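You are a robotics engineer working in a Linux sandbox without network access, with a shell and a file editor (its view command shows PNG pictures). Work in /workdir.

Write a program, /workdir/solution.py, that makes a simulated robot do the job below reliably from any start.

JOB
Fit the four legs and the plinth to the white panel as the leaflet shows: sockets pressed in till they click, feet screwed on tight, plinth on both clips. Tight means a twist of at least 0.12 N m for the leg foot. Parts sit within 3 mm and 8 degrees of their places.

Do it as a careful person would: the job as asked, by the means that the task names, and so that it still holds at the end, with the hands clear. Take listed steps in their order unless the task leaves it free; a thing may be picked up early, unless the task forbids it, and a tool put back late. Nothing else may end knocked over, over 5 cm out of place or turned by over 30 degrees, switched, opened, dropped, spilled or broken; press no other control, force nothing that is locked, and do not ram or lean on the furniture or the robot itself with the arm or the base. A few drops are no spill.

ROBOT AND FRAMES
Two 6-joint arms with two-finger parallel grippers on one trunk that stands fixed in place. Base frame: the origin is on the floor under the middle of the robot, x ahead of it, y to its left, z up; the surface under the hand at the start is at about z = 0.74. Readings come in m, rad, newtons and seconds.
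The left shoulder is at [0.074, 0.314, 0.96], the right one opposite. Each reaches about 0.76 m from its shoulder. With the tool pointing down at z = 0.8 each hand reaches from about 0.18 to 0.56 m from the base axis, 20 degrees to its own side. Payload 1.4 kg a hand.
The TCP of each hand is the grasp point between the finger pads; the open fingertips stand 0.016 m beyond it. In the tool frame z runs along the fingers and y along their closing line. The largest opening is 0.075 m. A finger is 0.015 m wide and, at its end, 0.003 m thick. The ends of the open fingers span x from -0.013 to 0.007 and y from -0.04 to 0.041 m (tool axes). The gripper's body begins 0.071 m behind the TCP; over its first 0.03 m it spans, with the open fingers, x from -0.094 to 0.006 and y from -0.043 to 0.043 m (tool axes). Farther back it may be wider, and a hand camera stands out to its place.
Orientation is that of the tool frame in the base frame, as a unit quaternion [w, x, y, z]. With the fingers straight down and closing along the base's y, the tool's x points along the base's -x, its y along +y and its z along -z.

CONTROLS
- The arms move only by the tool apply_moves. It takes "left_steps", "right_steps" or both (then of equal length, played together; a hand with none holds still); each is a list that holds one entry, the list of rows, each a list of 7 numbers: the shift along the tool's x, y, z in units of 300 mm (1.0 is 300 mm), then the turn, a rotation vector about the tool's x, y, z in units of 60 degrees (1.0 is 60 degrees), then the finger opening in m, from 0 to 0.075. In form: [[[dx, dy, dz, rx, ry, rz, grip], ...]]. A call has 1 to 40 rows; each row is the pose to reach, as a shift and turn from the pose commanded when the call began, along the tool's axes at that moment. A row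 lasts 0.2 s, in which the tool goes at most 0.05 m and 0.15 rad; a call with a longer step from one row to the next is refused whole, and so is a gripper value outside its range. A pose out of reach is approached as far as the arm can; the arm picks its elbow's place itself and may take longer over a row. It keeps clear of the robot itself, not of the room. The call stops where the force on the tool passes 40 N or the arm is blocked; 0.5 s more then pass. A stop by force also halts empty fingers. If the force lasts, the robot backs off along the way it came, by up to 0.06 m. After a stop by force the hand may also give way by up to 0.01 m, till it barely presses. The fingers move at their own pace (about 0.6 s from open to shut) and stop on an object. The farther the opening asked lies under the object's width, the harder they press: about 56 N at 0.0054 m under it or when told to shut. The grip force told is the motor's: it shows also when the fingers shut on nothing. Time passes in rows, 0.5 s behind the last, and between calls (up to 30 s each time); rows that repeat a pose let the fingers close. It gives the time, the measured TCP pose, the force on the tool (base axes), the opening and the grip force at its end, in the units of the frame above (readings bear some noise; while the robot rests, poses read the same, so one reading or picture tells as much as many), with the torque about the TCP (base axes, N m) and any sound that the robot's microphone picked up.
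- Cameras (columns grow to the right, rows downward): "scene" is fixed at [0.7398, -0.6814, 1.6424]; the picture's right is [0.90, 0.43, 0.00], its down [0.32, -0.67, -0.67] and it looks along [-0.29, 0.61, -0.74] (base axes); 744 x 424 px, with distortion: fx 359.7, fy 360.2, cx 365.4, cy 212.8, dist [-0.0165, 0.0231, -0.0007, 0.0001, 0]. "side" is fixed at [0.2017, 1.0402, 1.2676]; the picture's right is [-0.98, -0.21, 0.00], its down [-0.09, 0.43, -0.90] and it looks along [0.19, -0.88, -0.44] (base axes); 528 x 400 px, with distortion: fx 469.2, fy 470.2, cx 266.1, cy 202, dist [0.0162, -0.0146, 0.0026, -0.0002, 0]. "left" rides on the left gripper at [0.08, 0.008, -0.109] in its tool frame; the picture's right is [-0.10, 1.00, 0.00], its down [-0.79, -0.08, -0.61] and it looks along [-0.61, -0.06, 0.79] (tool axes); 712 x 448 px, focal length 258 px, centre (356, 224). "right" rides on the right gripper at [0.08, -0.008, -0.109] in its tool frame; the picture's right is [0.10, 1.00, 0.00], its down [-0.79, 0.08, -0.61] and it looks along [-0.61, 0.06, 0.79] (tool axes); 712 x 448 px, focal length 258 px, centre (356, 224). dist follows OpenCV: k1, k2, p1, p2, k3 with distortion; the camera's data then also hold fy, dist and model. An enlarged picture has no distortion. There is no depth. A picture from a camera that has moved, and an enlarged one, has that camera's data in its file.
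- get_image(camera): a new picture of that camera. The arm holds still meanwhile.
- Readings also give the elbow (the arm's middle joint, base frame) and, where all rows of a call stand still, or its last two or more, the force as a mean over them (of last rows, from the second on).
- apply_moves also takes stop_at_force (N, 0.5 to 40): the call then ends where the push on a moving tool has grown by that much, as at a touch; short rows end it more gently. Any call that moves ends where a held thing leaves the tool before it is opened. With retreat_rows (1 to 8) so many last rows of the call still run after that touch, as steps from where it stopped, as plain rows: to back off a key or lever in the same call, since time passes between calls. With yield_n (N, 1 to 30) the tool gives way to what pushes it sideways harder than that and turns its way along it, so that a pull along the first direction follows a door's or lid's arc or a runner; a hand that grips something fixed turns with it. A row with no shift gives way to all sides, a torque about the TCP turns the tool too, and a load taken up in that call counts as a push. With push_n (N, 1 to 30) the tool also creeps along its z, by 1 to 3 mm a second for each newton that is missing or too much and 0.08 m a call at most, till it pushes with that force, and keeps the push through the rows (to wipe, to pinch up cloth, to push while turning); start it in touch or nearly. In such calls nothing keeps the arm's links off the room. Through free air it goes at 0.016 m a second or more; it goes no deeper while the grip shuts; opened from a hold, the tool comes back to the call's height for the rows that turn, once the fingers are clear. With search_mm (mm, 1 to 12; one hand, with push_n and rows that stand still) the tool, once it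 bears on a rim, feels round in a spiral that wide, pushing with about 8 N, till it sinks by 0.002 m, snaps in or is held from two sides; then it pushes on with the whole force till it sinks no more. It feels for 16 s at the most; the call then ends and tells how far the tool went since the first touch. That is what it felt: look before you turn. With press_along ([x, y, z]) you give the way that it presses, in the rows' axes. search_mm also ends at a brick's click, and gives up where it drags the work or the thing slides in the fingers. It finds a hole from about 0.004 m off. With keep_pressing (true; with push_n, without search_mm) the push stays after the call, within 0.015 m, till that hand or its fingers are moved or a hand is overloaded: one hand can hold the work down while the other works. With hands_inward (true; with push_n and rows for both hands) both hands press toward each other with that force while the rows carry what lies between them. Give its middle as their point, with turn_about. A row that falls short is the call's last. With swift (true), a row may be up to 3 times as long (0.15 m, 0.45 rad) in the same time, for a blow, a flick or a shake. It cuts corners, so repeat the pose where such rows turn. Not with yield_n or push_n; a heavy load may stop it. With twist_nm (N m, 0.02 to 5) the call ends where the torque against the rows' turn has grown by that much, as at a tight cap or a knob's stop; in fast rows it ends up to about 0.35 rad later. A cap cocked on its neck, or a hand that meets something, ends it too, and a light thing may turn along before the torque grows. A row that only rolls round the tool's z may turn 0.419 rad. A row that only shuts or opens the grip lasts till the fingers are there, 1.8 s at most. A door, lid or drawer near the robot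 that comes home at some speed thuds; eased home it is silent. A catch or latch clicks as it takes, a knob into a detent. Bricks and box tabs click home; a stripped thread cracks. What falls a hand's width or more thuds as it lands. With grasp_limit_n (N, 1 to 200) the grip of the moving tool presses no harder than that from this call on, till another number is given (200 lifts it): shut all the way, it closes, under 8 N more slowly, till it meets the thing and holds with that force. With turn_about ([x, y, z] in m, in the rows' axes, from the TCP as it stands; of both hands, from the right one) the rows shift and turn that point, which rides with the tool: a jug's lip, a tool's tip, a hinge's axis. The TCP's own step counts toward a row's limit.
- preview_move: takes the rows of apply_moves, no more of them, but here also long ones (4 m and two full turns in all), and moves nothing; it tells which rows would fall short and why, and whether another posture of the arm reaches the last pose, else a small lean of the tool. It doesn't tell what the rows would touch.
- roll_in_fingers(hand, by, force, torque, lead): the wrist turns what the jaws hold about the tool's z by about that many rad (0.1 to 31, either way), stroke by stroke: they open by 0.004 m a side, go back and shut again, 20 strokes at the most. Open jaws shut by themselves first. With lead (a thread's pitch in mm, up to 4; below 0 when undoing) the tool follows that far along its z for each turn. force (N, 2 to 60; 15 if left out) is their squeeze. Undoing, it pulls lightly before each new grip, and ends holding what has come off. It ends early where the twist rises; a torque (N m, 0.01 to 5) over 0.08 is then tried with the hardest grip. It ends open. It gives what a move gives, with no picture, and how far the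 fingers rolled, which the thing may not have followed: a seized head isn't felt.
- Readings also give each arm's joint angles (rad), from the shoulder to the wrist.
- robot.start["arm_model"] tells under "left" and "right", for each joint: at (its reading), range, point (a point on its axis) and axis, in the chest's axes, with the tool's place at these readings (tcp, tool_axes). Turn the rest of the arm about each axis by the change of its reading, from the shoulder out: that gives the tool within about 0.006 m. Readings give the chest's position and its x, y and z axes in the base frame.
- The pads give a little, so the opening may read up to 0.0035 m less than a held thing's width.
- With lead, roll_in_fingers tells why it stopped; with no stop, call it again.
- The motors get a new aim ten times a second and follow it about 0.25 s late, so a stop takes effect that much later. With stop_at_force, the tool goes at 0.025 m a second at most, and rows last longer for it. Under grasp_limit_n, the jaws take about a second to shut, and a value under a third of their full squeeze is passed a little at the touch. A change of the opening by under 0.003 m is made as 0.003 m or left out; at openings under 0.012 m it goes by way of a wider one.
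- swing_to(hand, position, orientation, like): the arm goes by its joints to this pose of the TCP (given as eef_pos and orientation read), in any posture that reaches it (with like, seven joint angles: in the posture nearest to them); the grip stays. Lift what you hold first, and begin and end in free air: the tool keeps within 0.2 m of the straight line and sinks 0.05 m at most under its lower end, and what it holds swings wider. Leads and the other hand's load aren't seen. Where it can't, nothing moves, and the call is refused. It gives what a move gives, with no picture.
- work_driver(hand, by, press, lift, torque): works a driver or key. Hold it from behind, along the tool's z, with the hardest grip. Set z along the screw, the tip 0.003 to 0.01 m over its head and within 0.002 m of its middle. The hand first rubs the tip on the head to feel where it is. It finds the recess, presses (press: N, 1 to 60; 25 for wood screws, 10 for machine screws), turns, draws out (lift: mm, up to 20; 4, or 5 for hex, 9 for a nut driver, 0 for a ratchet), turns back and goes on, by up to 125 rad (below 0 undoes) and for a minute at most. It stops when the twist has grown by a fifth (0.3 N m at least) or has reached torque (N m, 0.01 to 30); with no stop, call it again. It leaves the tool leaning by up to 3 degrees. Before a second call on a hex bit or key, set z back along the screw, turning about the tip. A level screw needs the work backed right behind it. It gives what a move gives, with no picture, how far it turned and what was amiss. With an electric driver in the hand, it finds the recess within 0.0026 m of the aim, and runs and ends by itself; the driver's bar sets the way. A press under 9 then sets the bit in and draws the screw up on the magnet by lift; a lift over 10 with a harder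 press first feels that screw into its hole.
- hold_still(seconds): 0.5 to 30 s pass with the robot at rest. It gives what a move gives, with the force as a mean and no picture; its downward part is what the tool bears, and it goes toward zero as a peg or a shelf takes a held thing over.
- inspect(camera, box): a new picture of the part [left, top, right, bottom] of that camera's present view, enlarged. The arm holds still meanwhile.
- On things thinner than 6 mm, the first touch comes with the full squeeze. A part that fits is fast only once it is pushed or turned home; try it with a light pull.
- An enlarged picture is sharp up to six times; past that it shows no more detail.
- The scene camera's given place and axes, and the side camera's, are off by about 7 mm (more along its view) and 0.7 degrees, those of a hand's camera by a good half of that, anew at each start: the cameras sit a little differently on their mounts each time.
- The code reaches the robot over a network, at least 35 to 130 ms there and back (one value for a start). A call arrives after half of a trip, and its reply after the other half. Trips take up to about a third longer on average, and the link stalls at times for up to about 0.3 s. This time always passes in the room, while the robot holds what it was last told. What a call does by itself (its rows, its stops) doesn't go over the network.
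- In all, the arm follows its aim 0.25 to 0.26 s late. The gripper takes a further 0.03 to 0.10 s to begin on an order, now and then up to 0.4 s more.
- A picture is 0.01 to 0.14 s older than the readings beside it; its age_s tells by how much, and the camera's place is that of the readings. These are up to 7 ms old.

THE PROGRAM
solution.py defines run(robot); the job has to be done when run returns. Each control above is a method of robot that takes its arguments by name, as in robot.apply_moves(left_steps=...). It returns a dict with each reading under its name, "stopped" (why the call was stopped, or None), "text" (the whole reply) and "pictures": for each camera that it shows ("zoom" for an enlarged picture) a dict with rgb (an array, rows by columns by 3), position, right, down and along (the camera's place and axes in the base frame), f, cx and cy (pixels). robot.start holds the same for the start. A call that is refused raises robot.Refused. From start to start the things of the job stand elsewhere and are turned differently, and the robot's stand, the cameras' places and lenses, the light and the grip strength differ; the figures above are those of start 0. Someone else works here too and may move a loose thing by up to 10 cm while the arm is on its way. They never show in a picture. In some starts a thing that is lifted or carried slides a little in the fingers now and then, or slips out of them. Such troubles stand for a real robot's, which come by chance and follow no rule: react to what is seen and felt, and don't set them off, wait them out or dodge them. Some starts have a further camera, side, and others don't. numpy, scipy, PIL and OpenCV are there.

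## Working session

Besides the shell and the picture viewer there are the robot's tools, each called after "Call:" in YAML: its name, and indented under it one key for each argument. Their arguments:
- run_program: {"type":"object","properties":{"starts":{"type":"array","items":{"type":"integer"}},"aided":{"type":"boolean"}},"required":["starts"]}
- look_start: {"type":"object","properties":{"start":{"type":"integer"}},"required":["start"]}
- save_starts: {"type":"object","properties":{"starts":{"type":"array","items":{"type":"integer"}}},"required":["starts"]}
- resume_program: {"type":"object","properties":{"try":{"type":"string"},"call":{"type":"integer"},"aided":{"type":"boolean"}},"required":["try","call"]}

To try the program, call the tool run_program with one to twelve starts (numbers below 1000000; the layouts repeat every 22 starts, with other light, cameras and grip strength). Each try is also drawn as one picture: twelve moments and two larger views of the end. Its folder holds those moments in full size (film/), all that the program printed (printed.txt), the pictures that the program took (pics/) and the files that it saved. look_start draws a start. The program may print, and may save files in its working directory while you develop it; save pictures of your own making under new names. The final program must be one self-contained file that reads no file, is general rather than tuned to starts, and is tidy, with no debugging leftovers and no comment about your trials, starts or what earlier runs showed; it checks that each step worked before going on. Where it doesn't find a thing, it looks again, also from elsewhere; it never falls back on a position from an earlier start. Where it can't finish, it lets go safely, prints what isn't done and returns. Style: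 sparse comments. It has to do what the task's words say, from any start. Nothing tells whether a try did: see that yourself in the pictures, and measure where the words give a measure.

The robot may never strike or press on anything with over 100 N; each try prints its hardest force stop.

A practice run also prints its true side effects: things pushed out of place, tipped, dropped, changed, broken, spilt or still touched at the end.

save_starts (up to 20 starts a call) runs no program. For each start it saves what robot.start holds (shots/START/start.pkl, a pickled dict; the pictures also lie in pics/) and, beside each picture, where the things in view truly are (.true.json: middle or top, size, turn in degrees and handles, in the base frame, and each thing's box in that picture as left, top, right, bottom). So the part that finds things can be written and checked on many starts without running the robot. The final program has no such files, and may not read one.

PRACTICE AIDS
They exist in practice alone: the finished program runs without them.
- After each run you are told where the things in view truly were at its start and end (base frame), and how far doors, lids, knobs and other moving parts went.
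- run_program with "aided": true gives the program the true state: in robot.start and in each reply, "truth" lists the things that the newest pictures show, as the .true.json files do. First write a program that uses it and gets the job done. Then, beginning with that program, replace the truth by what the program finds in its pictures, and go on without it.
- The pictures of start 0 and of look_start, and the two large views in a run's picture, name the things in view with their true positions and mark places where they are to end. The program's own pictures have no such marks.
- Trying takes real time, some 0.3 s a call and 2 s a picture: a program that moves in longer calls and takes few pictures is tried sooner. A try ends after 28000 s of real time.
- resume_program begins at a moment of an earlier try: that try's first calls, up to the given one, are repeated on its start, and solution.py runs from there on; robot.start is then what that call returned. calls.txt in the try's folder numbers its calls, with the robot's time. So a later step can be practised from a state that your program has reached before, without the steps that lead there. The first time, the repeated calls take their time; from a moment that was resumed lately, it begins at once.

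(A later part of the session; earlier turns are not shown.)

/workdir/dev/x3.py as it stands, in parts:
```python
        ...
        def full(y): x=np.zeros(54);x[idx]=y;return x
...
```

```bash
cd /workdir && cat dev/p2_shapes.py dev/p3_vision.py dev/tools.py
```

```text
# ---------------------------------------------------------------- shapes

BLACK, GREY, IVORY = np.array([80.0, 79, 84]), np.array([118.0, 118, 124]), np.array([235.0, 226, 196])
WHITE, BLUE, GREEN = np.array([240.0, 238, 232]), np.array([65.0, 95, 170]), np.array([175.0, 195, 165])
WOOD, HOLE = np.array([165.0, 140, 102]), np.array([85.0, 65, 45])


class Round:
    """A cylinder or sleeve on the z axis; sizes in mm."""

    def __init__(self, low, high, outer, colour, inner=0.0, at=(0, 0)):
        self.low, self.high, self.outer, self.inner = (v * MM for v in (low, high, outer, inner))
        self.colour, self.side, self.at = colour, colour * 0.55, np.r_[at, 0] * MM

    def hit(self, o, d):
        """Distance along each ray from o, the surface's normal, and how much light gets there."""
        o = o - self.at
        a, b = (d[:, :2] ** 2).sum(1) + 1e-12, d[:, :2] @ o[:2]

        def span(r):
            root = b * b - a * (o[:2] @ o[:2] - r * r)
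            root = np.sqrt(np.where(root > 0, root, np.nan))
            return (-b - root) / a, (-b + root) / a

        t0, t1 = (self.low - o[2]) / (d[:, 2] + 1e-12), (self.high - o[2]) / (d[:, 2] + 1e-12)
        near, far = span(self.outer)
        cap = np.minimum(t0, t1)
        t, out = np.maximum(near, cap), np.minimum(far, np.maximum(t0, t1))
        wall, bore = near > cap, np.zeros(len(d), bool)
        if self.inner:
            near, far = span(self.inner)
            bore = (near < t) & (far > t)
            t = np.where(bore, far, t)
        t = np.where((t < out) & (t > 0), t, np.inf)
        radial = unit((o + np.minimum(t, 9)[:, None] * d) * [1, 1, 0]) * np.where(bore, -1, 1)[:, None]
        return t, np.where((wall | bore)[:, None], radial, -np.sign(d[:, 2:]) * Z), np.where(bore, 0.7, 1.0)

    def edges(self, eye, step):
        points, tangents = [], []
        heights = (self.high, self.low) if self.high - self.low > MM else (self.high,)
        for r in filter(None, (self.outer, self.inner)):
            c = ring(int(np.clip(2 * np.pi * r / step, 14, 90)))
            points += [c * r + Z * z for z in heights]
            tangents += [np.cross(Z, c)] * len(heights)
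        eye = (eye - self.at) * [1, 1, 0]
        if norm(eye) > self.outer and self.high - self.low > 2 * step:
            z = np.arange(self.low + step, self.high - step / 2, step)[:, None]
            for sign in (1, -1):
                points.append(turn(Z * sign * np.arccos(self.outer / norm(eye))) @ unit(eye) * self.outer + z * Z)
                tangents.append(Z + 0 * z)
        return np.vstack(points) + self.at, np.vstack(tangents)

    def distance(self, p):
        r = np.hypot(p[..., 0] - self.at[0], p[..., 1] - self.at[1]) - self.outer
        h = np.maximum(self.low - p[..., 2], p[..., 2] - self.high)
        return np.hypot(np.maximum(r, 0), np.maximum(h, 0)) + np.minimum(np.maximum(r, h), 0)

    def skin(self, step):
        heights = np.linspace(self.low, self.high, int((self.high - self.low) / step) + 2)
        return np.vstack([ring(12) * self.outer + Z * z for z in heights]) + self.at


class Block:
    """The convex hull of some corners; sizes in mm."""

    def __init__(self, corners, colour, side=None):
        self.corners = np.array(corners, float) * MM
        self.colour, self.side = colour, colour * 0.6 if side is None else side
        self.planes = np.unique(ConvexHull(self.corners).equations.round(7) + 0.0, axis=0)
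        on = abs(self.corners @ self.planes[:, :3].T + self.planes[:, 3]) < 1e-6
        self.lines = [(self.corners[i], self.corners[j]) for i, j in itertools.combinations(range(len(on)), 2)
                      if (on[i] & on[j]).sum() > 1]
        self.known = {}

    def hit(self, o, d):
        rate = d @ self.planes[:, :3].T + 1e-12
        t = -(self.planes[:, :3] @ o + self.planes[:, 3]) / rate
        entry = np.where(rate < 0, t, -np.inf)
        near, far = entry.max(1), np.where(rate > 0, t, np.inf).min(1)
        return np.where((near < far) & (near > 0), near, np.inf), self.planes[entry.argmax(1), :3], np.ones(len(d))

    def edges(self, eye, step):
        if step not in self.known:
            points, tangents = [np.zeros((0, 3))], [np.zeros((0, 3))]
            for a, b in self.lines:
                n = min(int(norm(b - a) / step + 0.5), 50)
                points.append(a + (np.arange(n)[:, None] + 1) / (n + 1) * (b - a))
                tangents.append(np.tile(unit(b - a), (n, 1)))
            self.known[step] = np.vstack(points), np.vstack(tangents)
        return self.known[step]

    def distance(self, p):
        return (p @ self.planes[:, :3].T + self.planes[:, 3]).max(-1)

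    def skin(self, step):
        return np.vstack([self.corners, self.edges(None, step)[0]])


def box(x, y, z, colour=BLACK, side=None):
    return Block(list(itertools.product(x, y, z)), colour, side)


class Body:
    """A rigid thing: its kind, its solids and its pose."""

    def __init__(self, kind, T, solids=None):
        self.kind, self.T, self.solids = kind, T, solids or SHAPES[kind]
        self.points = np.vstack([s.skin(10 * MM) for s in self.solids])
        self.centre = (self.points.min(0) + self.points.max(0)) / 2
        self.radius = norm(self.points - self.centre).max()

    @property
    def middle(self):
        return apply(self.T, self.centre)

    def distance(self, points):
        local = apply(inv(self.T), points)
        return np.min([s.distance(local) for s in self.solids], 0)


HOLES = [(65, 100), (65, -100), (-95, 100), (-95, -100)]
PEG, SOCKET_FLOOR, SOCKET_TOP, TUBE_TOP, CLIP_TOP, PAD_LOW, FOOT_TOP = 11, 15, 41, 126, 16, 32, 44
SLOT_HEIGHT, PLINTH_TOP = 30, 145

SHAPES = {
    "panel": [box((-135, 135), (-150, 150), (-18, 0), WHITE, HOLE * 1.3),
              box((123, 133), (-148, 148), (0, 0.02), BLUE)] + [Round(0, 0.02, 7.2, HOLE, at=at) for at in HOLES],
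    "socket": [Round(0, PEG, 7, BLACK), Round(PEG, SOCKET_FLOOR, 28, BLACK),
               Round(SOCKET_FLOOR, SOCKET_TOP, 22, BLACK, 18)],
    "tube": [Round(0, 96, 17, BLACK), Round(96, TUBE_TOP, 17, BLACK, 11.5)],
    "clip": [Round(0, CLIP_TOP, 21, IVORY, 18), box((20, 32), (-3, 3), (0, CLIP_TOP), IVORY),
             Block([(x, s * y, z) for x in (32, 35) for s in (1, -1)
                    for y, z in ((5, 0), (10, 4), (10, 12), (5, 16))], IVORY)],
    "foot": [Round(0, 26, 10, GREY), Round(26, PAD_LOW, 15, GREY), Round(PAD_LOW, FOOT_TOP, 25.7, GREY)],
    "plinth": [box((0, 16), (-150, 150), (0, PLINTH_TOP), GREEN)] + [
        box(x, (c + s * y0, c + s * y1), (SLOT_HEIGHT - h, SLOT_HEIGHT + h))
        for c in (100, -100) for s in (1, -1)
        for x, y0, y1, h in (((-8, -5), 5, 14, 16), ((-5, 0), 11, 14, 16), ((-1, 0), 14, 26, 9))],
}


def fingers(width, grow=0.0):
    """The two fingers in the tool frame, each in a lower and an upper piece."""
    sections = ((16, -6, 3), (-25, -32, 11), (-48, -55, 20), (-58, -93, 25), (-71, -93, 25))
    return [Block([(x, s * y, z + (grow if z > 0 else 0)) for z, back, thick in piece
                   for x in (7 + grow, back - grow) for y in (width / 2 / MM - grow, width / 2 / MM + thick + grow)],
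                  BLACK * 0.7) for s in (1, -1) for piece in (sections[:3], sections[2:])]


HOUSING = [box((-94, 7), (-46, 46), (-101, -68)), Round(-200, -101, 31, BLACK, at=(-44, 0))]
CAMERA_ARM = [box((72, 104), (-20, 20), (-135, -103)), box((-15, 72), (-12, 12), (-124, -113))]


# ---------------------------------------------------------------- pictures and model fitting

class View:
    """A picture, its camera's pose, and the bodies of the robot that hide a part of it."""

    def __init__(self, picture, T, hidden=()):
        self.rgb, self.T, self.hidden = np.asarray(picture["rgb"]), T, list(hidden)
        self.f, self.centre = picture["f"], np.array([picture["cx"], picture["cy"]]) - PIXEL_ORIGIN
        self.size = np.array(self.rgb.shape[1::-1])

    @property
    def eye(self):
        return self.T[:3, 3]

    def project(self, points):
        p = (np.asarray(points) - self.eye) @ self.T[:3, :3]
        return self.centre + self.f * p[..., :2] / np.maximum(p[..., 2:], 1e-3), p[..., 2]

    def rays(self, pixels):
        return unit(np.c_[(pixels - self.centre) / self.f, np.ones(len(pixels))]) @ self.T[:3, :3].T

    def inside(self, pixels, border=1):
        return ((pixels >= border) & (pixels < self.size - 1 - border)).all(-1)

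    def shows(self, points, others=()):
        """Which points lie in the picture with nothing in front of them."""
        pixels, depth = self.project(points)
        front = trace(self.eye, unit(points - self.eye), self.hidden + list(others))[0]
        return self.inside(pixels) & (depth > 0.02) & (front > norm(points - self.eye))


PIXEL_ORIGIN = 0.5


def trace(eye, rays, bodies):
    """For each ray the distance to the first body, that body's number and its expected colour."""
    depth, owner, colour = np.full(len(rays), np.inf), np.full(len(rays), -1), np.tile(WOOD, (len(rays), 1))
    for k, body in enumerate(bodies):
        to = body.middle - eye
        near = np.flatnonzero((to @ to - np.maximum(rays @ to, 0) ** 2) < body.radius ** 2 * 1.1)
        if not len(near):
            continue
        R = body.T[:3, :3]
        o, d = (eye - body.T[:3, 3]) @ R, rays[near] @ R
        for solid in body.solids:
            t, normal, light = solid.hit(o, d)
            first = t < depth[near]
            if first.any():
                up = np.clip(normal[first] @ R[2], -0.2, 1)[:, None]
                i = near[first]
                depth[i], owner[i] = t[first], k
                colour[i] = (solid.side + up * (solid.colour - solid.side)) * light[first, None]
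    return depth, owner, colour


def expected_edges(body, view, others, step, outline):
    """The body's edge points that should show: places, pixels, normals and colour steps across them."""
    local_eye = apply(inv(body.T), view.eye)
    points, tangents = (np.vstack(v) for v in zip(*(s.edges(local_eye, step) for s in body.solids)))
    points, tangents = apply(body.T, points), tangents @ body.T[:3, :3].T
    pixels, depth = view.project(points)
    keep = view.inside(pixels, 4) & (depth > 0.03)
    points, tangents, pixels, depth = points[keep], tangents[keep], pixels[keep], depth[keep]
    normals = unit(view.project(points + 1e-5 * tangents)[0] - pixels)[:, ::-1] * [1, -1]
    aside = normals * (0.12 * MM * view.f / depth)[:, None]
    bodies = [body] + list(others) + view.hidden
    far, owner, colour = trace(view.eye, view.rays(np.vstack([pixels - aside, pixels + aside])), bodies)
    far, owner, colour = far.reshape(2, -1), owner.reshape(2, -1), colour.reshape(2, -1, 3)
    behind = far - norm(points - view.eye)
    change = np.log(colour[1] + 10) - np.log(colour[0] + 10)
    keep = ((owner == 0) & (abs(behind) < 3.5 * MM)).any(0) & (behind > -3.5 * MM).all(0)
    keep &= (owner <= len(others)).all(0) & (norm(change) > 0.3)
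    if outline:
        keep &= norm(change) > 0.8
    return points[keep], pixels[keep], normals[keep], change[keep]


def find_edges(view, pixels, normals, change, reach):
    """How far along its normal each expected edge lies in the picture, and how plain it is there."""
    pitch = max(0.5, reach / 20)
    s = np.arange(-int(reach / pitch) - 5, int(reach / pitch) + 6) * pitch
    along = normals[:, ::-1] * [1, -1]
    profile = 0
    for side in (-1.0, 0.0, 1.0):
        at = ((pixels + side * along)[:, None] + s[:, None] * normals[:, None]).astype(np.float32)
        profile = profile + cv2.remap(view.rgb, at, None, cv2.INTER_LINEAR, borderMode=cv2.BORDER_REPLICATE) / 3.0
    way = unit(change)[:, None]
    level = (np.log(profile + 10) * way).sum(2)
    rise = level[:, 6:] - level[:, :-6]
    peak = (rise[:, 1:-1] >= rise[:, :-2]) & (rise[:, 1:-1] >= rise[:, 2:])
    merit = np.minimum(rise[:, 1:-1] / norm(change)[:, None], 0.5) * peak * (1 - 0.5 * (s[4:-4] / s[-4]) ** 2)
    best, rows = merit.argmax(1), np.arange(len(pixels))
    level = (profile ** EDGE_POWER * way).sum(2)
    slope = (level[:, 2:] - level[:, :-2])[rows[:, None], best[:, None] + np.arange(7)]
    weight = np.maximum(slope - 0.5 * slope.max(1, keepdims=True), 0) + 1e-9
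    offset = s[best + 4] + (weight * np.arange(-3, 4)).sum(1) / weight.sum(1) * pitch
    return offset, merit[rows, best]


EDGE_POWER = 1.0


def refine(body, views, doubt, others=(), reaches=(6, 3, 1.5, 1), prior=None, step=2.5 * MM):
    """Fits the body's pose to its edges in the views.

    doubt is the prior's spread (mm and degrees, world axes) or its 6 x 6 information.
    Returns the share of the expected edges that were found in place, their number and the fit's information.
    """
    prior = body.T.copy() if prior is None else prior
    if np.ndim(doubt) == 1:
        doubt = np.diag((np.array(doubt) * np.repeat([MM, DEG], 3)) ** -2.0)
    share, count, information = 0.0, 0, np.zeros((6, 6))
    for reach in reaches:
        slopes, misses, plain, scales = [], [], [], []
        for view in views:
            points, pixels, normals, change = expected_edges(body, view, others, step, reach > 4)
            if not len(points):
                continue
            p = (points - view.eye) @ view.T[:3, :3]
            scale = view.f / p[:, 2]
            offset, merit = find_edges(view, pixels, normals, change, max(2.0, reach * MM * np.median(scale)))
            across = np.c_[normals, -(normals * p[:, :2]).sum(1) / p[:, 2]] * scale[:, None] @ view.T[:3, :3].T
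            slopes.append(np.c_[across, np.cross(points - body.T[:3, 3], across)])
            misses.append(offset)
            plain.append(merit > 0.1)
            scales.append(scale)
        if not slopes:
            return 0.0, 0, information
        J, miss, plain, scale = (np.concatenate(v) for v in (slopes, misses, plain, scales))
        noise = 0.3 + 0.12 * MM * scale
        d, pull = np.zeros(6), doubt @ gap(body.T, prior)
        for soft in (1.0, 0.7, 0.45, 0.3, 0.2, 0.2):
            width = np.maximum(noise * 1.5, soft * reach * MM * scale)
            weight = plain / (1 + ((miss - J @ d) / width) ** 2) ** 2 / (noise + width / 3) ** 2 / 4
            information = J.T @ (J * weight[:, None])
            d = np.linalg.solve(information + doubt, J.T @ (weight * miss) + pull)
        body.T = nudged(body.T, d[:3], d[3:])
        count = int((plain & (abs(miss - J @ d) < 2.2 * noise)).sum())
        share = count / len(miss)
    return share, count, information

import glob,json,pickle,sys,time
import numpy as np,cv2
src=''.join(open(f).read() for f in sorted(glob.glob('/workdir/dev/p[0-9]*.py')))
exec(compile(src,'sol','exec'))
open('/tmp/sol_src.py','w').write(src)
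np.set_printoptions(precision=4,suppress=True,linewidth=170)
def load_view(png):
    j=json.load(open(png[:-4]+'.json'));j['rgb']=np.ascontiguousarray(cv2.imread(png)[:,:,::-1])
    return View(j,pose(j['position'],Rotation.from_matrix(np.array([j['right'],j['down'],j['along']]).T).as_matrix()))
def draw(view,bodies,others=(),scale=1,im=None,gain=1.0,col=(0,255,0)):
    if im is None: im=cv2.resize(np.clip(255*(view.rgb[:,:,::-1]/255.)**(1/gain),0,255).astype('uint8'),None,fx=scale,fy=scale,interpolation=cv2.INTER_CUBIC)
    for b in bodies:
        _,px,_,_=expected_edges(b,view,[o for o in list(bodies)+list(others) if o is not b],1.5*MM,False)
        for u in px: cv2.circle(im,tuple(np.round(((u+.5)*scale-.5)*16).astype(int)),10,col,-1,cv2.LINE_AA,4)
    return im
def grid(ims,cols,out='/tmp/a.png'):
    h=max(i.shape[0] for i in ims);w=max(i.shape[1] for i in ims)
    ims=[cv2.copyMakeBorder(i,0,h-i.shape[0],0,w-i.shape[1],0) for i in ims]
    while len(ims)%cols: ims.append(ims[0]*0)
    cv2.imwrite(out,np.vstack([np.hstack(ims[i:i+cols]) for i in range(0,len(ims),cols)]))
```

```bash
cd /workdir && cat dev/lib0.py && cat dev/x5.py
```

```text
import numpy as np, pickle
from scipy.spatial.transform import Rotation as Ro
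np.set_printoptions(precision=4,suppress=True,linewidth=170)
def quat(R):
    q=Ro.from_matrix(R).as_quat(); return [float(q[3]),float(q[0]),float(q[1]),float(q[2])]
def mat(q): return Ro.from_quat([q[1],q[2],q[3],q[0]]).as_matrix()
DOWN=np.diag([-1.,1,-1])
def ori(yaw,tilt=0,roll=0):
    return (Ro.from_euler('z',yaw,degrees=True)*Ro.from_euler('y',-tilt,degrees=True)).as_matrix()@DOWN@Ro.from_euler('z',roll,degrees=True).as_matrix()
class Arm:
    def __init__(s,robot,h):
        s.r=robot;s.h=h;s.last=robot.start;s.p,s.R=s.meas();s.g=s.last[h+'_gripper_width'];s.g=min(s.g,.075)
    def meas(s): return np.array(s.last[s.h+'_eef_pos']),mat(s.last[s.h+'_orientation'])
    def show(s,tag=''):
        p,R=s.meas();l=s.last;h=s.h
        print(tag,h,'t',l['clock'],'p',p,'err',(p-s.p)*1000,'rot',np.degrees(Ro.from_matrix(R@s.R.T).as_rotvec()).round(1),'F',l[h+'_contact_force'],'T',l[h+'_torque'],'w',l[h+'_gripper_width'],l[h+'_finger_force'],'q',l[h+'_joint angles'],l['stopped'])
    def rows(s,p,R,g,step=.04,hold=0):
        d=s.R.T@(np.array(p)-s.p);w=Ro.from_matrix(s.R.T@R).as_rotvec()
        n=int(max(1,np.ceil(np.linalg.norm(d)/step),np.ceil(np.linalg.norm(w)/.13)))
        return [[*(d*min(k,n)/n/.3),*(w*min(k,n)/n/np.radians(60)),g] for k in range(1,n+1+hold)]
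    def go(s,p=None,R=None,g=None,step=.04,hold=0,**kw):
        p=s.p if p is None else np.array(p,float);R=s.R if R is None else R;g=s.g if g is None else g
        rows=[[float(v) for v in r] for r in s.rows(p,R,g,step,hold)]
        s.last=s.r.apply_moves(**{s.h+'_steps':[rows]},**kw)
        s.p,s.R,s.g=p,R,g
        s.show()
        return s.last
    def swing(s,p,R):
        s.last=s.r.swing_to(hand=s.h,position=[float(v) for v in p],orientation=quat(R));s.p,s.R=np.array(p,float),R;s.show('swing')
def proj(c,P):
    d=np.array(P,float)-c['position'];z=d@c['along']
    return np.array([c['cx']+c['f']*(d@c['right'])/z,c['cy']+c['f']*(d@c['down'])/z]),z
def zoom(robot,cam,c,P,half):
    uv,z=proj(c,P);w=max(c['f']*half/z,1);H,W=c['rgb'].shape[:2];w=max(w,H/12);ww=w*W/H
    u=np.clip(uv[0],ww,W-ww);v=np.clip(uv[1],w,H-w)
    return robot.inspect(camera=cam,box=[int(u-ww),int(v-w),int(u+ww),int(v+w)])['pictures']['zoom']
def Rx(a): c,s=np.cos(a),np.sin(a);return np.array([[1,0,0],[0,c,-s],[0,s,c]])
def Ry(a): c,s=np.cos(a),np.sin(a);return np.array([[c,0,s],[0,1,0],[-s,0,c]])
def Rz(a): c,s=np.cos(a),np.sin(a);return np.array([[c,-s,0],[s,c,0],[0,0,1]])
TIP=np.array([.044,0,.1663])
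def canon(h,q):
    s=1 if h=='left' else -1
    return np.array([-s*q[0],q[1],q[3]-np.pi/2,q[4]-np.pi/2,s*(q[5]-np.pi/2),s*q[6]])
def base(h): return np.array([.06,.3 if h=='left' else -.3,.96])
def fk(h,a):
    R1=Rz(a[0]);ph=a[1]+a[2]+a[3]
    R=R1@Ry(ph)@Rx(a[4])@Rz(a[5])@DOWN
    return base(h)+R1@(np.array([.02,0,0])+Ry(a[1])@[0,0,.264]+Ry(a[1]+a[2])@[.245,0,.06]+Ry(ph)@[0,0,-.074])+R@TIP,R
def ik(h,p,R):
    W=p-R@TIP-base(h);a1=np.arctan2(W[1],W[0]);M=Rz(-a1)@R@DOWN
    ph=np.arctan2(M[0,2],M[2,2]);a5=np.arcsin(-M[1,2]);a6=np.arctan2(M[1,0],M[1,1])
    x=np.hypot(W[0],W[1])-.02+.074*np.sin(ph);z=W[2]+.074*np.cos(ph)
    l1,l2=.264,np.hypot(.245,.06);c=(x*x+z*z-l1*l1-l2*l2)/(2*l1*l2)
    if abs(c)>1: return None
    e=np.arccos(c);a2=np.arctan2(x,z)-np.arctan2(l2*np.sin(e),l1+l2*c);a3=e-np.arctan2(.245,.06)
    return np.array([a1,a2,a3,ph-a2-a3,a5,a6])
LO=np.array([-2.4,-1.3,-1.1,-3.0,-1.4,-1.98]);HI=np.array([2.4,1.9,1.4,-.09,1.4,1.98])
def jmove(A,a,g=None):
    a0=ik(A.h,A.p,A.R);n=2
    while True:
        ps=[(A.p,A.R)]+[fk(A.h,a0+(a-a0)*k/n) for k in range(1,n+1)]
        if all(np.linalg.norm(u[0]-v[0])<.045 and np.linalg.norm(Ro.from_matrix(u[1].T@v[1]).as_rotvec())<.135 for u,v in zip(ps,ps[1:])):break
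        n+=1
    g=A.g if g is None else g
    rows=[[float(v) for v in [*(A.R.T@(p-A.p)/.3),*(Ro.from_matrix(A.R.T@R).as_rotvec()/np.radians(60)),g]] for p,R in ps[1:]]
    A.last=A.r.apply_moves(**{A.h+'_steps':[rows]});A.p,A.R=ps[-1];A.g=g
def frames(h,a):
    R=np.eye(3);p=base(h).copy();o=[];ax=[]
    for i,(d,k) in enumerate([([0,0,0],2),([.02,0,0],1),([0,0,.264],1),([.245,0,.06],1),([0,0,-.074],0),([0,0,0],2)]):
        p=p+R@d;o.append(p);ax.append(R[:,k]);R=R@[Rx,Ry,Rz][k](a[i])
    return np.array(o),np.array(ax),R@DOWN
def jac(h,a,p=None):
    o,ax,R=frames(h,a);p=fk(h,a)[0] if p is None else p
    return np.vstack([np.cross(ax,p-o).T,ax.T])
from tools import *
import tools
r='runs/006_start8/pics/'
def at(view,px,z):
    d=view.rays(np.array([px],float))[0];return view.eye+d*(z-view.eye[2])/d[2]
ims=[]
W=712/600
for f,kind,px,z,yaw in [('002','socket',(290*528/600,110*400/377),41,0),('016','socket',(320*W,260*W),41,0),('017','tube',(297*W,222*W),126,0),('015','clip',(343*W,280*W),16,204),('004','clip',(280*528/600,181*400/377),16,-79),('005','foot',(302*528/600,150*400/377),44,0)]:
    v=load_view(r+f+'_zoom.png');b=Body(kind,pose(at(v,px,TABLE+z*MM)-Z*z*MM,turn(Z*yaw*DEG)))
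    t=time.time();print(f,refine(b,[v],[10,10,10,3,3,15],reaches=(6,6,3,3,1.5,1))[:2],time.time()-t,b.T[:3,3],np.degrees(turn_of(b.T)))
    ims.append(cv2.resize(draw(v,[b],gain=1.4),(712,448)))
grid(ims,3)
```

```bash
cd /workdir && cat dev/x1.py dev/x2.py dev/x3.py dev/x4.py; cat solution.py; ls shots/2 shots/2/pics; cat shots/2/pics/*scene.true.json | head -60
```

```text
import sys; sys.path.insert(0,'dev')
from lib0 import *
import cv2
from scipy.ndimage import map_coordinates
from scipy.optimize import least_squares
def rv(w): return Ro.from_rotvec(w).as_matrix()
def prj(c,pos,A,P):
    d=(P-pos)@A.T
    return np.c_[c['cx']+c['f']*d[:,0]/d[:,2],c['cy']+c['f']*d[:,1]/d[:,2]],d[:,2]
def model(holes,r=.007):
    P=[];N=[];K=[]
    for t in np.linspace(-.97,.97,40):
        P+=[[-.135,t*.15,0],[t*.135*.9,.15,0],[t*.135*.9,-.15,0]];N+=[[-1,0,0],[0,1,0],[0,-1,0]];K+=[0,1,2]
    for t in np.linspace(-.9,.9,30):
        P+=[[holes[4],t*.15,0]];N+=[[1,0,0]];K+=[3]
    for i,(x,y) in enumerate([(holes[0],holes[2]),(holes[0],-holes[2]),(holes[1],holes[3]),(holes[1],-holes[3])]):
        for t in np.arange(16)*np.pi/8:
            P.append([x+r*np.cos(t),y+r*np.sin(t),0]);N.append([-np.cos(t),-np.sin(t),0]);K.append(4+i)
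    return np.array(P,float),np.array(N,float),np.array(K)
def samp(g,uv): return map_coordinates(g,[uv[...,1],uv[...,0]],order=1,cval=np.nan)
def fit(c,C,holes,init=None,r=.007):
    g=c['rgb'].astype(np.float32).min(2)
    P,N,K=model(holes,r);P=P+C
    pos=np.array(c['position']);A=np.array([c['right'],c['down'],c['along']])
    if init is None:
        gs=cv2.GaussianBlur(g,(0,0),2);best=None;m=K<4
        for a in np.radians(np.arange(-8,8.1,.8)):
          for b in np.radians(np.arange(-8,8.1,.8)):
            for e in np.radians([-4,-2,0,2,4]):
                A2=rv([a,b,e])@A;u,_=prj(c,pos,A2,P[m]);u2,_=prj(c,pos,A2,P[m]+N[m]*1e-3);n=u2-u;n/=np.linalg.norm(n,axis=1)[:,None]
                s=np.nansum(np.clip(samp(gs,u-4*n)-samp(gs,u+4*n),-20,80))
                if best is None or s>best[0]:best=(s,A2)
        A=best[1]
    else: pos,A=init
    for rng in [9,6,4,3,2,2]:
        u,z=prj(c,pos,A,P);T=np.cross(N,[0,0,1]);t=prj(c,pos,A,P+T*1e-4)[0]-u;n=np.c_[t[:,1],-t[:,0]];n/=np.linalg.norm(n,axis=1)[:,None]
        n*=np.sign(((prj(c,pos,A,P+N*1e-4)[0]-u)*n).sum(1))[:,None]
        s=np.arange(-rng-1,rng+1.01,.25);pr=samp(g,u[:,None]+s[None,:,None]*n[:,None])
        d=pr[:,:-6]-pr[:,6:];ss=s[3:-3];ok=np.isfinite(d).all(1)&(z>0);d=np.nan_to_num(d)
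        i=d.argmax(1);mx=d.max(1);w=np.clip(d-.6*mx[:,None],0,None)*(abs(ss[None]-ss[i][:,None])<2);o=(w*ss).sum(1)/(w.sum(1)+1e-9)
        ok&=(mx>15)&(i>0)&(i<len(ss)-1)&((u[:,1]<190)|(abs(u[:,0]-356)>(u[:,1]-190)*1.5+110))
        if rng>4: ok&=K<4
        q=u+o[:,None]*n
        def res(x): return np.r_[((prj(c,pos+x[:3],rv(x[3:6])@A,P[ok])[0]-q[ok])*n[ok]).sum(1)+x[6],x[:3]/.05,x[6]/.5]
        f=least_squares(res,np.zeros(7),loss='cauchy',f_scale=rng/8,x_scale=[1e-3]*3+[3e-3]*3+[1]);pos=pos+f.x[:3];A=rv(f.x[3:6])@A
    cov=np.linalg.pinv(f.jac.T@f.jac)
    return pos,A,dict(q=q,n=n,ok=ok,res=f.fun[:-4],bias=f.x[6],K=K,cov=cov,H=f.jac.T@f.jac)
if __name__=='__main__':
    log=pickle.load(open('runs/008_start2/log.pkl','rb'))
    ims=[]
    for k in [1,4]:
        e=log[k];C=e['P']+[0,0,.009];pos,A,inf=fit(e['c'],C,[-.09,.07,.11,.11,.122])
        X,Y=np.meshgrid(np.arange(-.17,.17,.0005),np.arange(-.17,.17,.0005))
        u,_=prj(e['c'],pos,A,np.c_[X.ravel(),Y.ravel(),0*X.ravel()]+C)
        im=cv2.remap(e['c']['rgb'][:,:,::-1],u[:,0].reshape(X.shape).astype('f'),u[:,1].reshape(X.shape).astype('f'),cv2.INTER_CUBIC)
        n,lab,st,ce=cv2.connectedComponentsWithStats((im.min(2)<130).astype('uint8'))
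        print([(np.round(-170+ce[i]*.5,1),round(np.sqrt(st[i,4]/np.pi)*.5,1)) for i in range(n) if 300<st[i,4]<1200], inf['bias'],inf['res'].std())
        print(im[340,570:620].min(1))
        ims.append(im)
    cv2.imwrite('/tmp/a.png',np.hstack(ims))
from x1 import *
out={}
for s in [2,3,9]:
    log=pickle.load(open(f'runs/008_start{s}/log.pkl','rb'))
    for e in log:
        C=e['P']+[0,0,.009];H=[-.095,.065,.1,.1,.123]
        pos,A,inf=fit(e['c'],C,H);pos,A,inf=fit(e['c'],C,H,(pos,A))
        e.update(pos=pos,A=A,inf=inf);e['c'].pop('rgb')
    out[s]=log
pickle.dump(out,open('/tmp/fits.pkl','wb'))
for e in out[2][::2]:
    c=e['c'];A0=np.array([c['right'],c['down'],c['along']]);i=e['inf']
    print(e['h'],((e['pos']-c['position'])*1000).round(1),np.degrees(Ro.from_matrix(e['A'].T@A0).as_rotvec()).round(2),i['ok'].sum(),round(np.median(abs(i['res'])),2),round(i['bias'],2),(np.sqrt(np.diag(i['cov']))[:3]*200).round(1))
from x1 import *
out=pickle.load(open('/tmp/fits.pkl','rb'))
MT={}
for h in ['left','right']:
    t=[];Rs=[]
    for s in out:
        for e in out[s]:
            if e['h']!=h: continue
            R=mat(e['r'][h+'_orientation']);c=e['c'];t.append(R.T@(c['position']-np.array(e['r'][h+'_eef_pos'])));Rs.append(np.array([c['right'],c['down'],c['along']])@R)
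    MT[h]=(np.mean(t,0),Ro.from_matrix(Rs).mean().as_matrix())
    if __name__=='__main__': print(h,MT[h][0]*1000,np.std(t,0)*1000,np.round(MT[h][1],5).tolist())
def frames(h,a):
    R=np.eye(3);p=base(h).copy();o=[];ax=[]
    for i,(d,k) in enumerate([([0,0,0],2),([.02,0,0],1),([0,0,.264],1),([.245,0,.06],1),([0,0,-.074],0),([0,0,0],2)]):
        p=p+R@d;o.append(p);ax.append(R[:,k]);R=R@[Rx,Ry,Rz][k](a[i])
    return np.array(o),np.array(ax),R@DOWN
def grav(h,a):
    o,ax,R=frames(h,a)
    ms=[(1,1.47,(o[1]+o[2])/2),(2,.98,(o[2]+o[3])/2),(3,.47,(o[3]+o[4])/2),(4,.4,o[4]),(5,.6,o[5]+R@[0,0,.07])]
    return np.array([sum(m*9.81*np.cross(c-o[i],[0,0,-1])@ax[i] for k,m,c in ms if k>=i) for i in range(6)])
for s in out:
    for e in out[s]:
        c=e['c'];h=e['h'];R=Ro.from_matrix(np.array([c['right'],c['down'],c['along']]).T@MT[h][1]).as_matrix()
        e['a']=ik(h,c['position']-R@MT[h][0],R);e['tau']=grav(h,e['a']);e['dir']=np.sign(e['cmd']-e['prev'])
def pred(e,x):
    h=e['h'];a=e['a']+x[:6]+x[12:18]*e['tau']+x[18:24]*e['dir']+x[24:30]*np.tanh(e['tau']/.1)+x[36:42]*e['a']+x[42:48]*np.sin(e['a'])+x[48:54]*np.cos(e['a'])
    p,R=fk(h,a);B=rv(x[33:36]);p=base(h)+B@(p-base(h))+x[30:33];R=B@R
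    return p+R@(MT[h][0]+x[6:9]),rv(x[9:12])@MT[h][1]@R.T
def err(e,x):
    p,A=pred(e,x);return np.r_[p-e['pos'],Ro.from_matrix(A@e['A'].T).as_rotvec()]
if __name__=='__main__':
  base_=list(range(12))
  for name,idx in [('off+mount',base_),('+flex',base_+[13,14,15,16]),('+flex+dir',base_+[13,14,15,16]+list(range(18,24))),('+flex+gsign',base_+[13,14,15,16,25,26,27,28]),('+flex+base',base_+[13,14,15,16,30,31,32,33,34]),('+flex+scale',base_+[13,14,15,16]+list(range(36,42))),('all',[i for i in range(42) if i not in(12,17,24,29,35)])]:
    print(name)
    for s in out:
      for h in MT:
        es=[e for e in out[s] if e['h']==h and np.median(abs(e['inf']['res']))<.16 and e['inf']['ok'].sum()>100]
        W=[np.linalg.cholesky(np.linalg.inv(e['inf']['cov'][:6,:6]*.2**2+np.diag([3e-4]*3+[5e-4]*3)**2)).T for e in es]
        def full(y): x=np.zeros(54);x[idx]=y;return x
        f=least_squares(lambda y:np.r_[np.concatenate([w@err(e,full(y)) for e,w in zip(es,W)]),y/.05],np.zeros(len(idx)),loss='soft_l1')
        E=np.array([err(e,full(f.x)) for e in es])
        print(' ',s,h[0],len(es),'chi %.2f'%np.sqrt(np.mean(f.fun[:6*len(es)]**2)),'mm %.2f deg %.3f'%(np.sqrt(np.mean(E[:,:3]**2))*1e3,np.degrees(np.sqrt(np.mean(E[:,3:]**2)))),(f.x*1000).round(0 if name!='x' else 1).astype(int).tolist())
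from x3 import *
for s in out:
  for h in MT:
    X=[];Y=[];D=[]
    for e in out[s]:
        if e['h']!=h: continue
        r=e['r'];p=np.array(r[h+'_eef_pos']);a=ik(h,p,mat(r[h+'_orientation']));o,ax,R=frames(h,a)
        J=np.vstack([np.cross(ax,p-o).T,ax.T]);Y.append(J.T@np.r_[r[h+'_contact_force'],r[h+'_torque']]);X.append(a-e['cmd']);D.append(e['dir'])
    X,Y,D=map(np.array,(X,Y,D))
    print(s,h,'kp',((X*Y).sum(0)/(X*X).sum(0)).round(0),'corr',np.array([np.corrcoef(X[:,i],Y[:,i])[0,1] for i in range(6)]).round(2),'lag',(-X*D).mean(0).round(4)*1e3,'sd',(X*D).std(0).round(4)*1e3,'mean',X.mean(0).round(4)*1e3)
import numpy as np, pickle
from scipy.spatial.transform import Rotation as Ro
np.set_printoptions(precision=4,suppress=True,linewidth=170)
def quat(R):
    q=Ro.from_matrix(R).as_quat(); return [float(q[3]),float(q[0]),float(q[1]),float(q[2])]
def mat(q): return Ro.from_quat([q[1],q[2],q[3],q[0]]).as_matrix()
DOWN=np.diag([-1.,1,-1])
def ori(yaw,tilt=0,roll=0):
    return (Ro.from_euler('z',yaw,degrees=True)*Ro.from_euler('y',-tilt,degrees=True)).as_matrix()@DOWN@Ro.from_euler('z',roll,degrees=True).as_matrix()
class Arm:
    def __init__(s,robot,h):
        s.r=robot;s.h=h;s.last=robot.start;s.p,s.R=s.meas();s.g=s.last[h+'_gripper_width'];s.g=min(s.g,.075)
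    def meas(s): return np.array(s.last[s.h+'_eef_pos']),mat(s.last[s.h+'_orientation'])
    def show(s,tag=''):
        p,R=s.meas();l=s.last;h=s.h
        print(tag,h,'t',l['clock'],'p',p,'err',(p-s.p)*1000,'rot',np.degrees(Ro.from_matrix(R@s.R.T).as_rotvec()).round(1),'F',l[h+'_contact_force'],'T',l[h+'_torque'],'w',l[h+'_gripper_width'],l[h+'_finger_force'],'q',l[h+'_joint angles'],l['stopped'])
    def rows(s,p,R,g,step=.04,hold=0):
        d=s.R.T@(np.array(p)-s.p);w=Ro.from_matrix(s.R.T@R).as_rotvec()
        n=int(max(1,np.ceil(np.linalg.norm(d)/step),np.ceil(np.linalg.norm(w)/.13)))
        return [[*(d*min(k,n)/n/.3),*(w*min(k,n)/n/np.radians(60)),g] for k in range(1,n+1+hold)]
    def go(s,p=None,R=None,g=None,step=.04,hold=0,**kw):
        p=s.p if p is None else np.array(p,float);R=s.R if R is None else R;g=s.g if g is None else g
        rows=[[float(v) for v in r] for r in s.rows(p,R,g,step,hold)]
        s.last=s.r.apply_moves(**{s.h+'_steps':[rows]},**kw)
        s.p,s.R,s.g=p,R,g
        s.show()
        return s.last
    def swing(s,p,R):
        s.last=s.r.swing_to(hand=s.h,position=[float(v) for v in p],orientation=quat(R));s.p,s.R=np.array(p,float),R;s.show('swing')
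def proj(c,P):
    d=np.array(P,float)-c['position'];z=d@c['along']
    return np.array([c['cx']+c['f']*(d@c['right'])/z,c['cy']+c['f']*(d@c['down'])/z]),z
def zoom(robot,cam,c,P,half):
    uv,z=proj(c,P);w=max(c['f']*half/z,1);H,W=c['rgb'].shape[:2];w=max(w,H/12);ww=w*W/H
    u=np.clip(uv[0],ww,W-ww);v=np.clip(uv[1],w,H-w)
    return robot.inspect(camera=cam,box=[int(u-ww),int(v-w),int(u+ww),int(v+w)])['pictures']['zoom']
def Rx(a): c,s=np.cos(a),np.sin(a);return np.array([[1,0,0],[0,c,-s],[0,s,c]])
def Ry(a): c,s=np.cos(a),np.sin(a);return np.array([[c,0,s],[0,1,0],[-s,0,c]])
def Rz(a): c,s=np.cos(a),np.sin(a);return np.array([[c,-s,0],[s,c,0],[0,0,1]])
TIP=np.array([.044,0,.1663])
def canon(h,q):
    s=1 if h=='left' else -1
    return np.array([-s*q[0],q[1],q[3]-np.pi/2,q[4]-np.pi/2,s*(q[5]-np.pi/2),s*q[6]])
def base(h): return np.array([.06,.3 if h=='left' else -.3,.96])
def fk(h,a):
    R1=Rz(a[0]);ph=a[1]+a[2]+a[3]
    R=R1@Ry(ph)@Rx(a[4])@Rz(a[5])@DOWN
    return base(h)+R1@(np.array([.02,0,0])+Ry(a[1])@[0,0,.264]+Ry(a[1]+a[2])@[.245,0,.06]+Ry(ph)@[0,0,-.074])+R@TIP,R
def ik(h,p,R):
    W=p-R@TIP-base(h);a1=np.arctan2(W[1],W[0]);M=Rz(-a1)@R@DOWN
    ph=np.arctan2(M[0,2],M[2,2]);a5=np.arcsin(-M[1,2]);a6=np.arctan2(M[1,0],M[1,1])
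    x=np.hypot(W[0],W[1])-.02+.074*np.sin(ph);z=W[2]+.074*np.cos(ph)
    l1,l2=.264,np.hypot(.245,.06);c=(x*x+z*z-l1*l1-l2*l2)/(2*l1*l2)
    if abs(c)>1: return None
    e=np.arccos(c);a2=np.arctan2(x,z)-np.arctan2(l2*np.sin(e),l1+l2*c);a3=e-np.arctan2(.245,.06)
    return np.array([a1,a2,a3,ph-a2-a3,a5,a6])
LO=np.array([-2.4,-1.3,-1.1,-3.0,-1.4,-1.98]);HI=np.array([2.4,1.9,1.4,-.09,1.4,1.98])
def jmove(A,a,g=None):
    a0=ik(A.h,A.p,A.R);n=2
    while True:
        ps=[(A.p,A.R)]+[fk(A.h,a0+(a-a0)*k/n) for k in range(1,n+1)]
        if all(np.linalg.norm(u[0]-v[0])<.045 and np.linalg.norm(Ro.from_matrix(u[1].T@v[1]).as_rotvec())<.135 for u,v in zip(ps,ps[1:])):break
        n+=1
    g=A.g if g is None else g
    rows=[[float(v) for v in [*(A.R.T@(p-A.p)/.3),*(Ro.from_matrix(A.R.T@R).as_rotvec()/np.radians(60)),g]] for p,R in ps[1:]]
    A.last=A.r.apply_moves(**{A.h+'_steps':[rows]});A.p,A.R=ps[-1];A.g=g
def frames(h,a):
    R=np.eye(3);p=base(h).copy();o=[];ax=[]
    for i,(d,k) in enumerate([([0,0,0],2),([.02,0,0],1),([0,0,.264],1),([.245,0,.06],1),([0,0,-.074],0),([0,0,0],2)]):
        p=p+R@d;o.append(p);ax.append(R[:,k]);R=R@[Rx,Ry,Rz][k](a[i])
    return np.array(o),np.array(ax),R@DOWN
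def jac(h,a,p=None):
    o,ax,R=frames(h,a);p=fk(h,a)[0] if p is None else p
    return np.vstack([np.cross(ax,p-o).T,ax.T])
def run(robot):
    L=Arm(robot,'left');L.p=np.array([.3,.429,.95]);L.R=ori(0,5)
    L.go([.3,.429,.845],step=.02);robot.get_image(camera='left');L.go(g=0,hold=4);robot.get_image(camera='left');r=L.go([.3,.429,1.0]);robot.get_image(camera='left')
    print([k for k in r if 'short' in k or 'sound' in k], r['text'][-300:])
shots/2:
pics
start.pkl

shots/2/pics:
000_left.json
000_left.png
000_left.true.json
000_right.json
000_right.png
000_right.true.json
000_scene.json
000_scene.png
000_scene.true.json
000_side.json
000_side.png
000_side.true.json
{"time_s": 0.0, "things": [{"name": "leg tube", "centre": [0.3, 0.429, 0.803], "size": [0.034, 0.034, 0.126], "yaw": -15.0, "tilt": 0, "foot_top_z": [0.74, 0.866], "box": [385, 300, 402, 347]}, {"name": "leg tube", "centre": [0.439, 0.523, 0.803], "size": [0.034, 0.034, 0.126], "yaw": 159.0, "tilt": 0, "foot_top_z": [0.74, 0.866], "box": [327, 345, 346, 394]}, {"name": "leg tube", "centre": [0.582, 0.303, 0.803], "size": [0.034, 0.034, 0.126], "yaw": 83.0, "tilt": 0, "foot_top_z": [0.74, 0.866], "box": [252, 274, 273, 321]}, {"name": "leg tube", "centre": [0.588, 0.471, 0.803], "size": [0.034, 0.034, 0.126], "yaw": 169.0, "tilt": 0, "foot_top_z": [0.74, 0.866], "box": [250, 335, 274, 383]}, {"name": "plinth clip", "centre": [0.506, 0.33, 0.748], "size": [0.042, 0.056, 0.016], "yaw": 109.0, "tilt": 0, "foot_top_z": [0.74, 0.756], "box": [287, 309, 311, 328]}, {"name": "plinth clip", "centre": [0.528, 0.224, 0.748], "size": [0.042, 0.056, 0.016], "yaw": -166.0, "tilt": 0, "foot_top_z": [0.74, 0.756], "box": [279, 276, 296, 296]}, {"name": "plinth board", "centre": [0.455, -0.43, 0.82], "size": [0.3, 0.024, 0.145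], "yaw": -172.0, "tilt": 0, "foot_top_z": [0.748, 0.893], "box": [247, 104, 333, 154]}, {"name": "leg socket", "centre": [0.236, 0.325, 0.76], "size": [0.056, 0.056, 0.041], "yaw": -127.0, "tilt": 0, "foot_top_z": [0.74, 0.781], "box": [397, 285, 420, 309]}, {"name": "leg socket", "centre": [0.246, 0.232, 0.76], "size": [0.056, 0.056, 0.041], "yaw": -71.0, "tilt": 0, "foot_top_z": [0.74, 0.781], "box": [386, 261, 406, 282]}, {"name": "leg socket", "centre": [0.486, 0.416, 0.76], "size": [0.056, 0.056, 0.041], "yaw": 25.0, "tilt": 0, "foot_top_z": [0.74, 0.781], "box": [298, 329, 323, 356]}, {"name": "leg socket", "centre": [0.406, 0.225, 0.767], "size": [0.056, 0.056, 0.041], "yaw": -90.0, "tilt": 0, "foot_top_z": [0.747, 0.788], "box": [324, 264, 346, 286]}, {"name": "leg foot", "centre": [0.359, -0.254, 0.768], "size": [0.052, 0.052, 0.044], "yaw": -84.0, "tilt": 0, "foot_top_z": [0.746, 0.79], "box": [321, 156, 338, 169]}, {"name": "leg foot", "centre": [0.644, -0.254, 0.762], "size": [0.052, 0.052, 0.044], "yaw": 115.0, "tilt": 0, "foot_top_z": [0.74, 0.784], "box": [231, 167, 248, 184]}, {"name": "leg foot", "centre": [0.264, -0.205, 0.762], "size": [0.052, 0.052, 0.044], "yaw": 110.0, "tilt": 0, "foot_top_z": [0.74, 0.784], "box": [352, 164, 369, 181]}, {"name": "leg foot", "centre": [0.455, -0.332, 0.768], "size": [0.052, 0.052, 0.044], "yaw": -84.0, "tilt": 0, "foot_top_z": [0.746, 0.79], "box": [289, 146, 306, 159]}, {"name": "end unit floor", "centre": [0.41, 0.0, 0.749], "size": [0.3, 0.27, 0.018], "yaw": -90.0, "tilt": 0, "foot_top_z": [0.74, 0.758], "box": [274, 185, 379, 269]}]}
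```

View /workdir/start0/pics/000_scene.png

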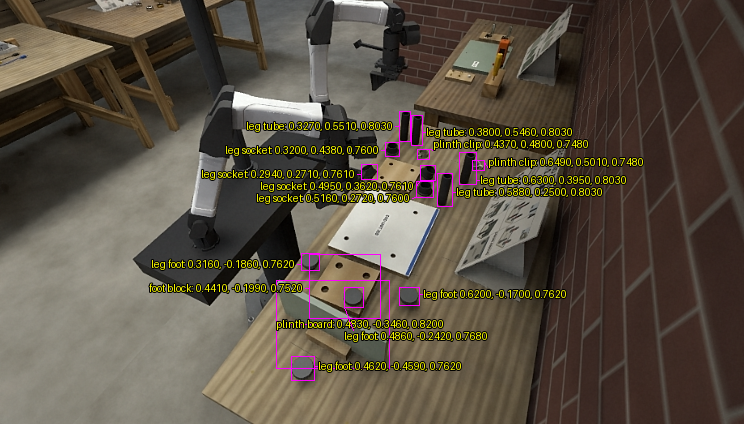

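```bash
cd /workdir && cat > dev/lay.py <<'E'
import json,glob,numpy as np,cv2
ims=[]
for s in range(20):
    th={}
    for f in glob.glob(f'shots/{s}/pics/*.true.json'):
        for t in json.load(open(f))['things']: th[(t['name'],tuple(t['centre']))]=t
    im=np.full((250,480,3),255,'uint8');S=350
    P=lambda x,y:(int(240-y*S),int(290-x*S))
    for t in th.values():
        x,y,z=t['centre'];n=t['name']
        if n in('leg tube','leg socket','leg foot','plinth clip'):
            c={'leg tube':(0,0,0),'leg socket':(255,0,0),'leg foot':(128,128,128),'plinth clip':(0,160,255)}[n]
            cv2.circle(im,P(x,y),int(t['size'][0]/2*S),c,-1 if not t['tilt'] else 2)
        else:
            a=np.radians(t['yaw']);R=np.array([[np.cos(a),-np.sin(a)],[np.sin(a),np.cos(a)]])
            pts=[P(*(np.array([x,y])+R@[i*t['size'][0]/2,j*t['size'][1]/2])) for i,j in((1,1),(1,-1),(-1,-1),(-1,1))]
            cv2.polylines(im,[np.array(pts)],True,(0,140,0) if 'plinth b' in n else (60,60,160),1)
    for sy in(1,-1): cv2.circle(im,P(.06,.3*sy),int(.47*S),(200,200,200),1)
    cv2.putText(im,str(s),(5,20),0,.6,(0,0,255),2);cv2.rectangle(im,(0,0),(479,249),(0,0,0))
    ims.append(im)
cv2.imwrite('/tmp/a.png',np.vstack([np.hstack(ims[i:i+4]) for i in range(0,20,4)]))
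E
python3 dev/lay.py; ls runs/002_start0/pics runs/006_start8/pics runs/007_start2/pics| head -120
```

```text
runs/002_start0/pics:
000_left.json
000_left.png
000_right.json
000_right.png
000_scene.json
000_scene.png
000_side.json
000_side.png
001_zoom.json
001_zoom.png
002_zoom.json
002_zoom.png
003_zoom.json
003_zoom.png
004_zoom.json
004_zoom.png
005_zoom.json
005_zoom.png

runs/006_start8/pics:
000_left.json
000_left.png
000_right.json
000_right.png
000_scene.json
000_scene.png
000_side.json
000_side.png
001_zoom.json
001_zoom.png
002_zoom.json
002_zoom.png
003_zoom.json
003_zoom.png
004_zoom.json
004_zoom.png
005_zoom.json
005_zoom.png
006_zoom.json
006_zoom.png
014_left.json
014_left.png
015_zoom.json
015_zoom.png
016_zoom.json
016_zoom.png
017_zoom.json
017_zoom.png
019_right.json
019_right.png
020_zoom.json
020_zoom.png

runs/007_start2/pics:
000_left.json
000_left.png
000_right.json
000_right.png
000_scene.json
000_scene.png
000_side.json
000_side.png
```

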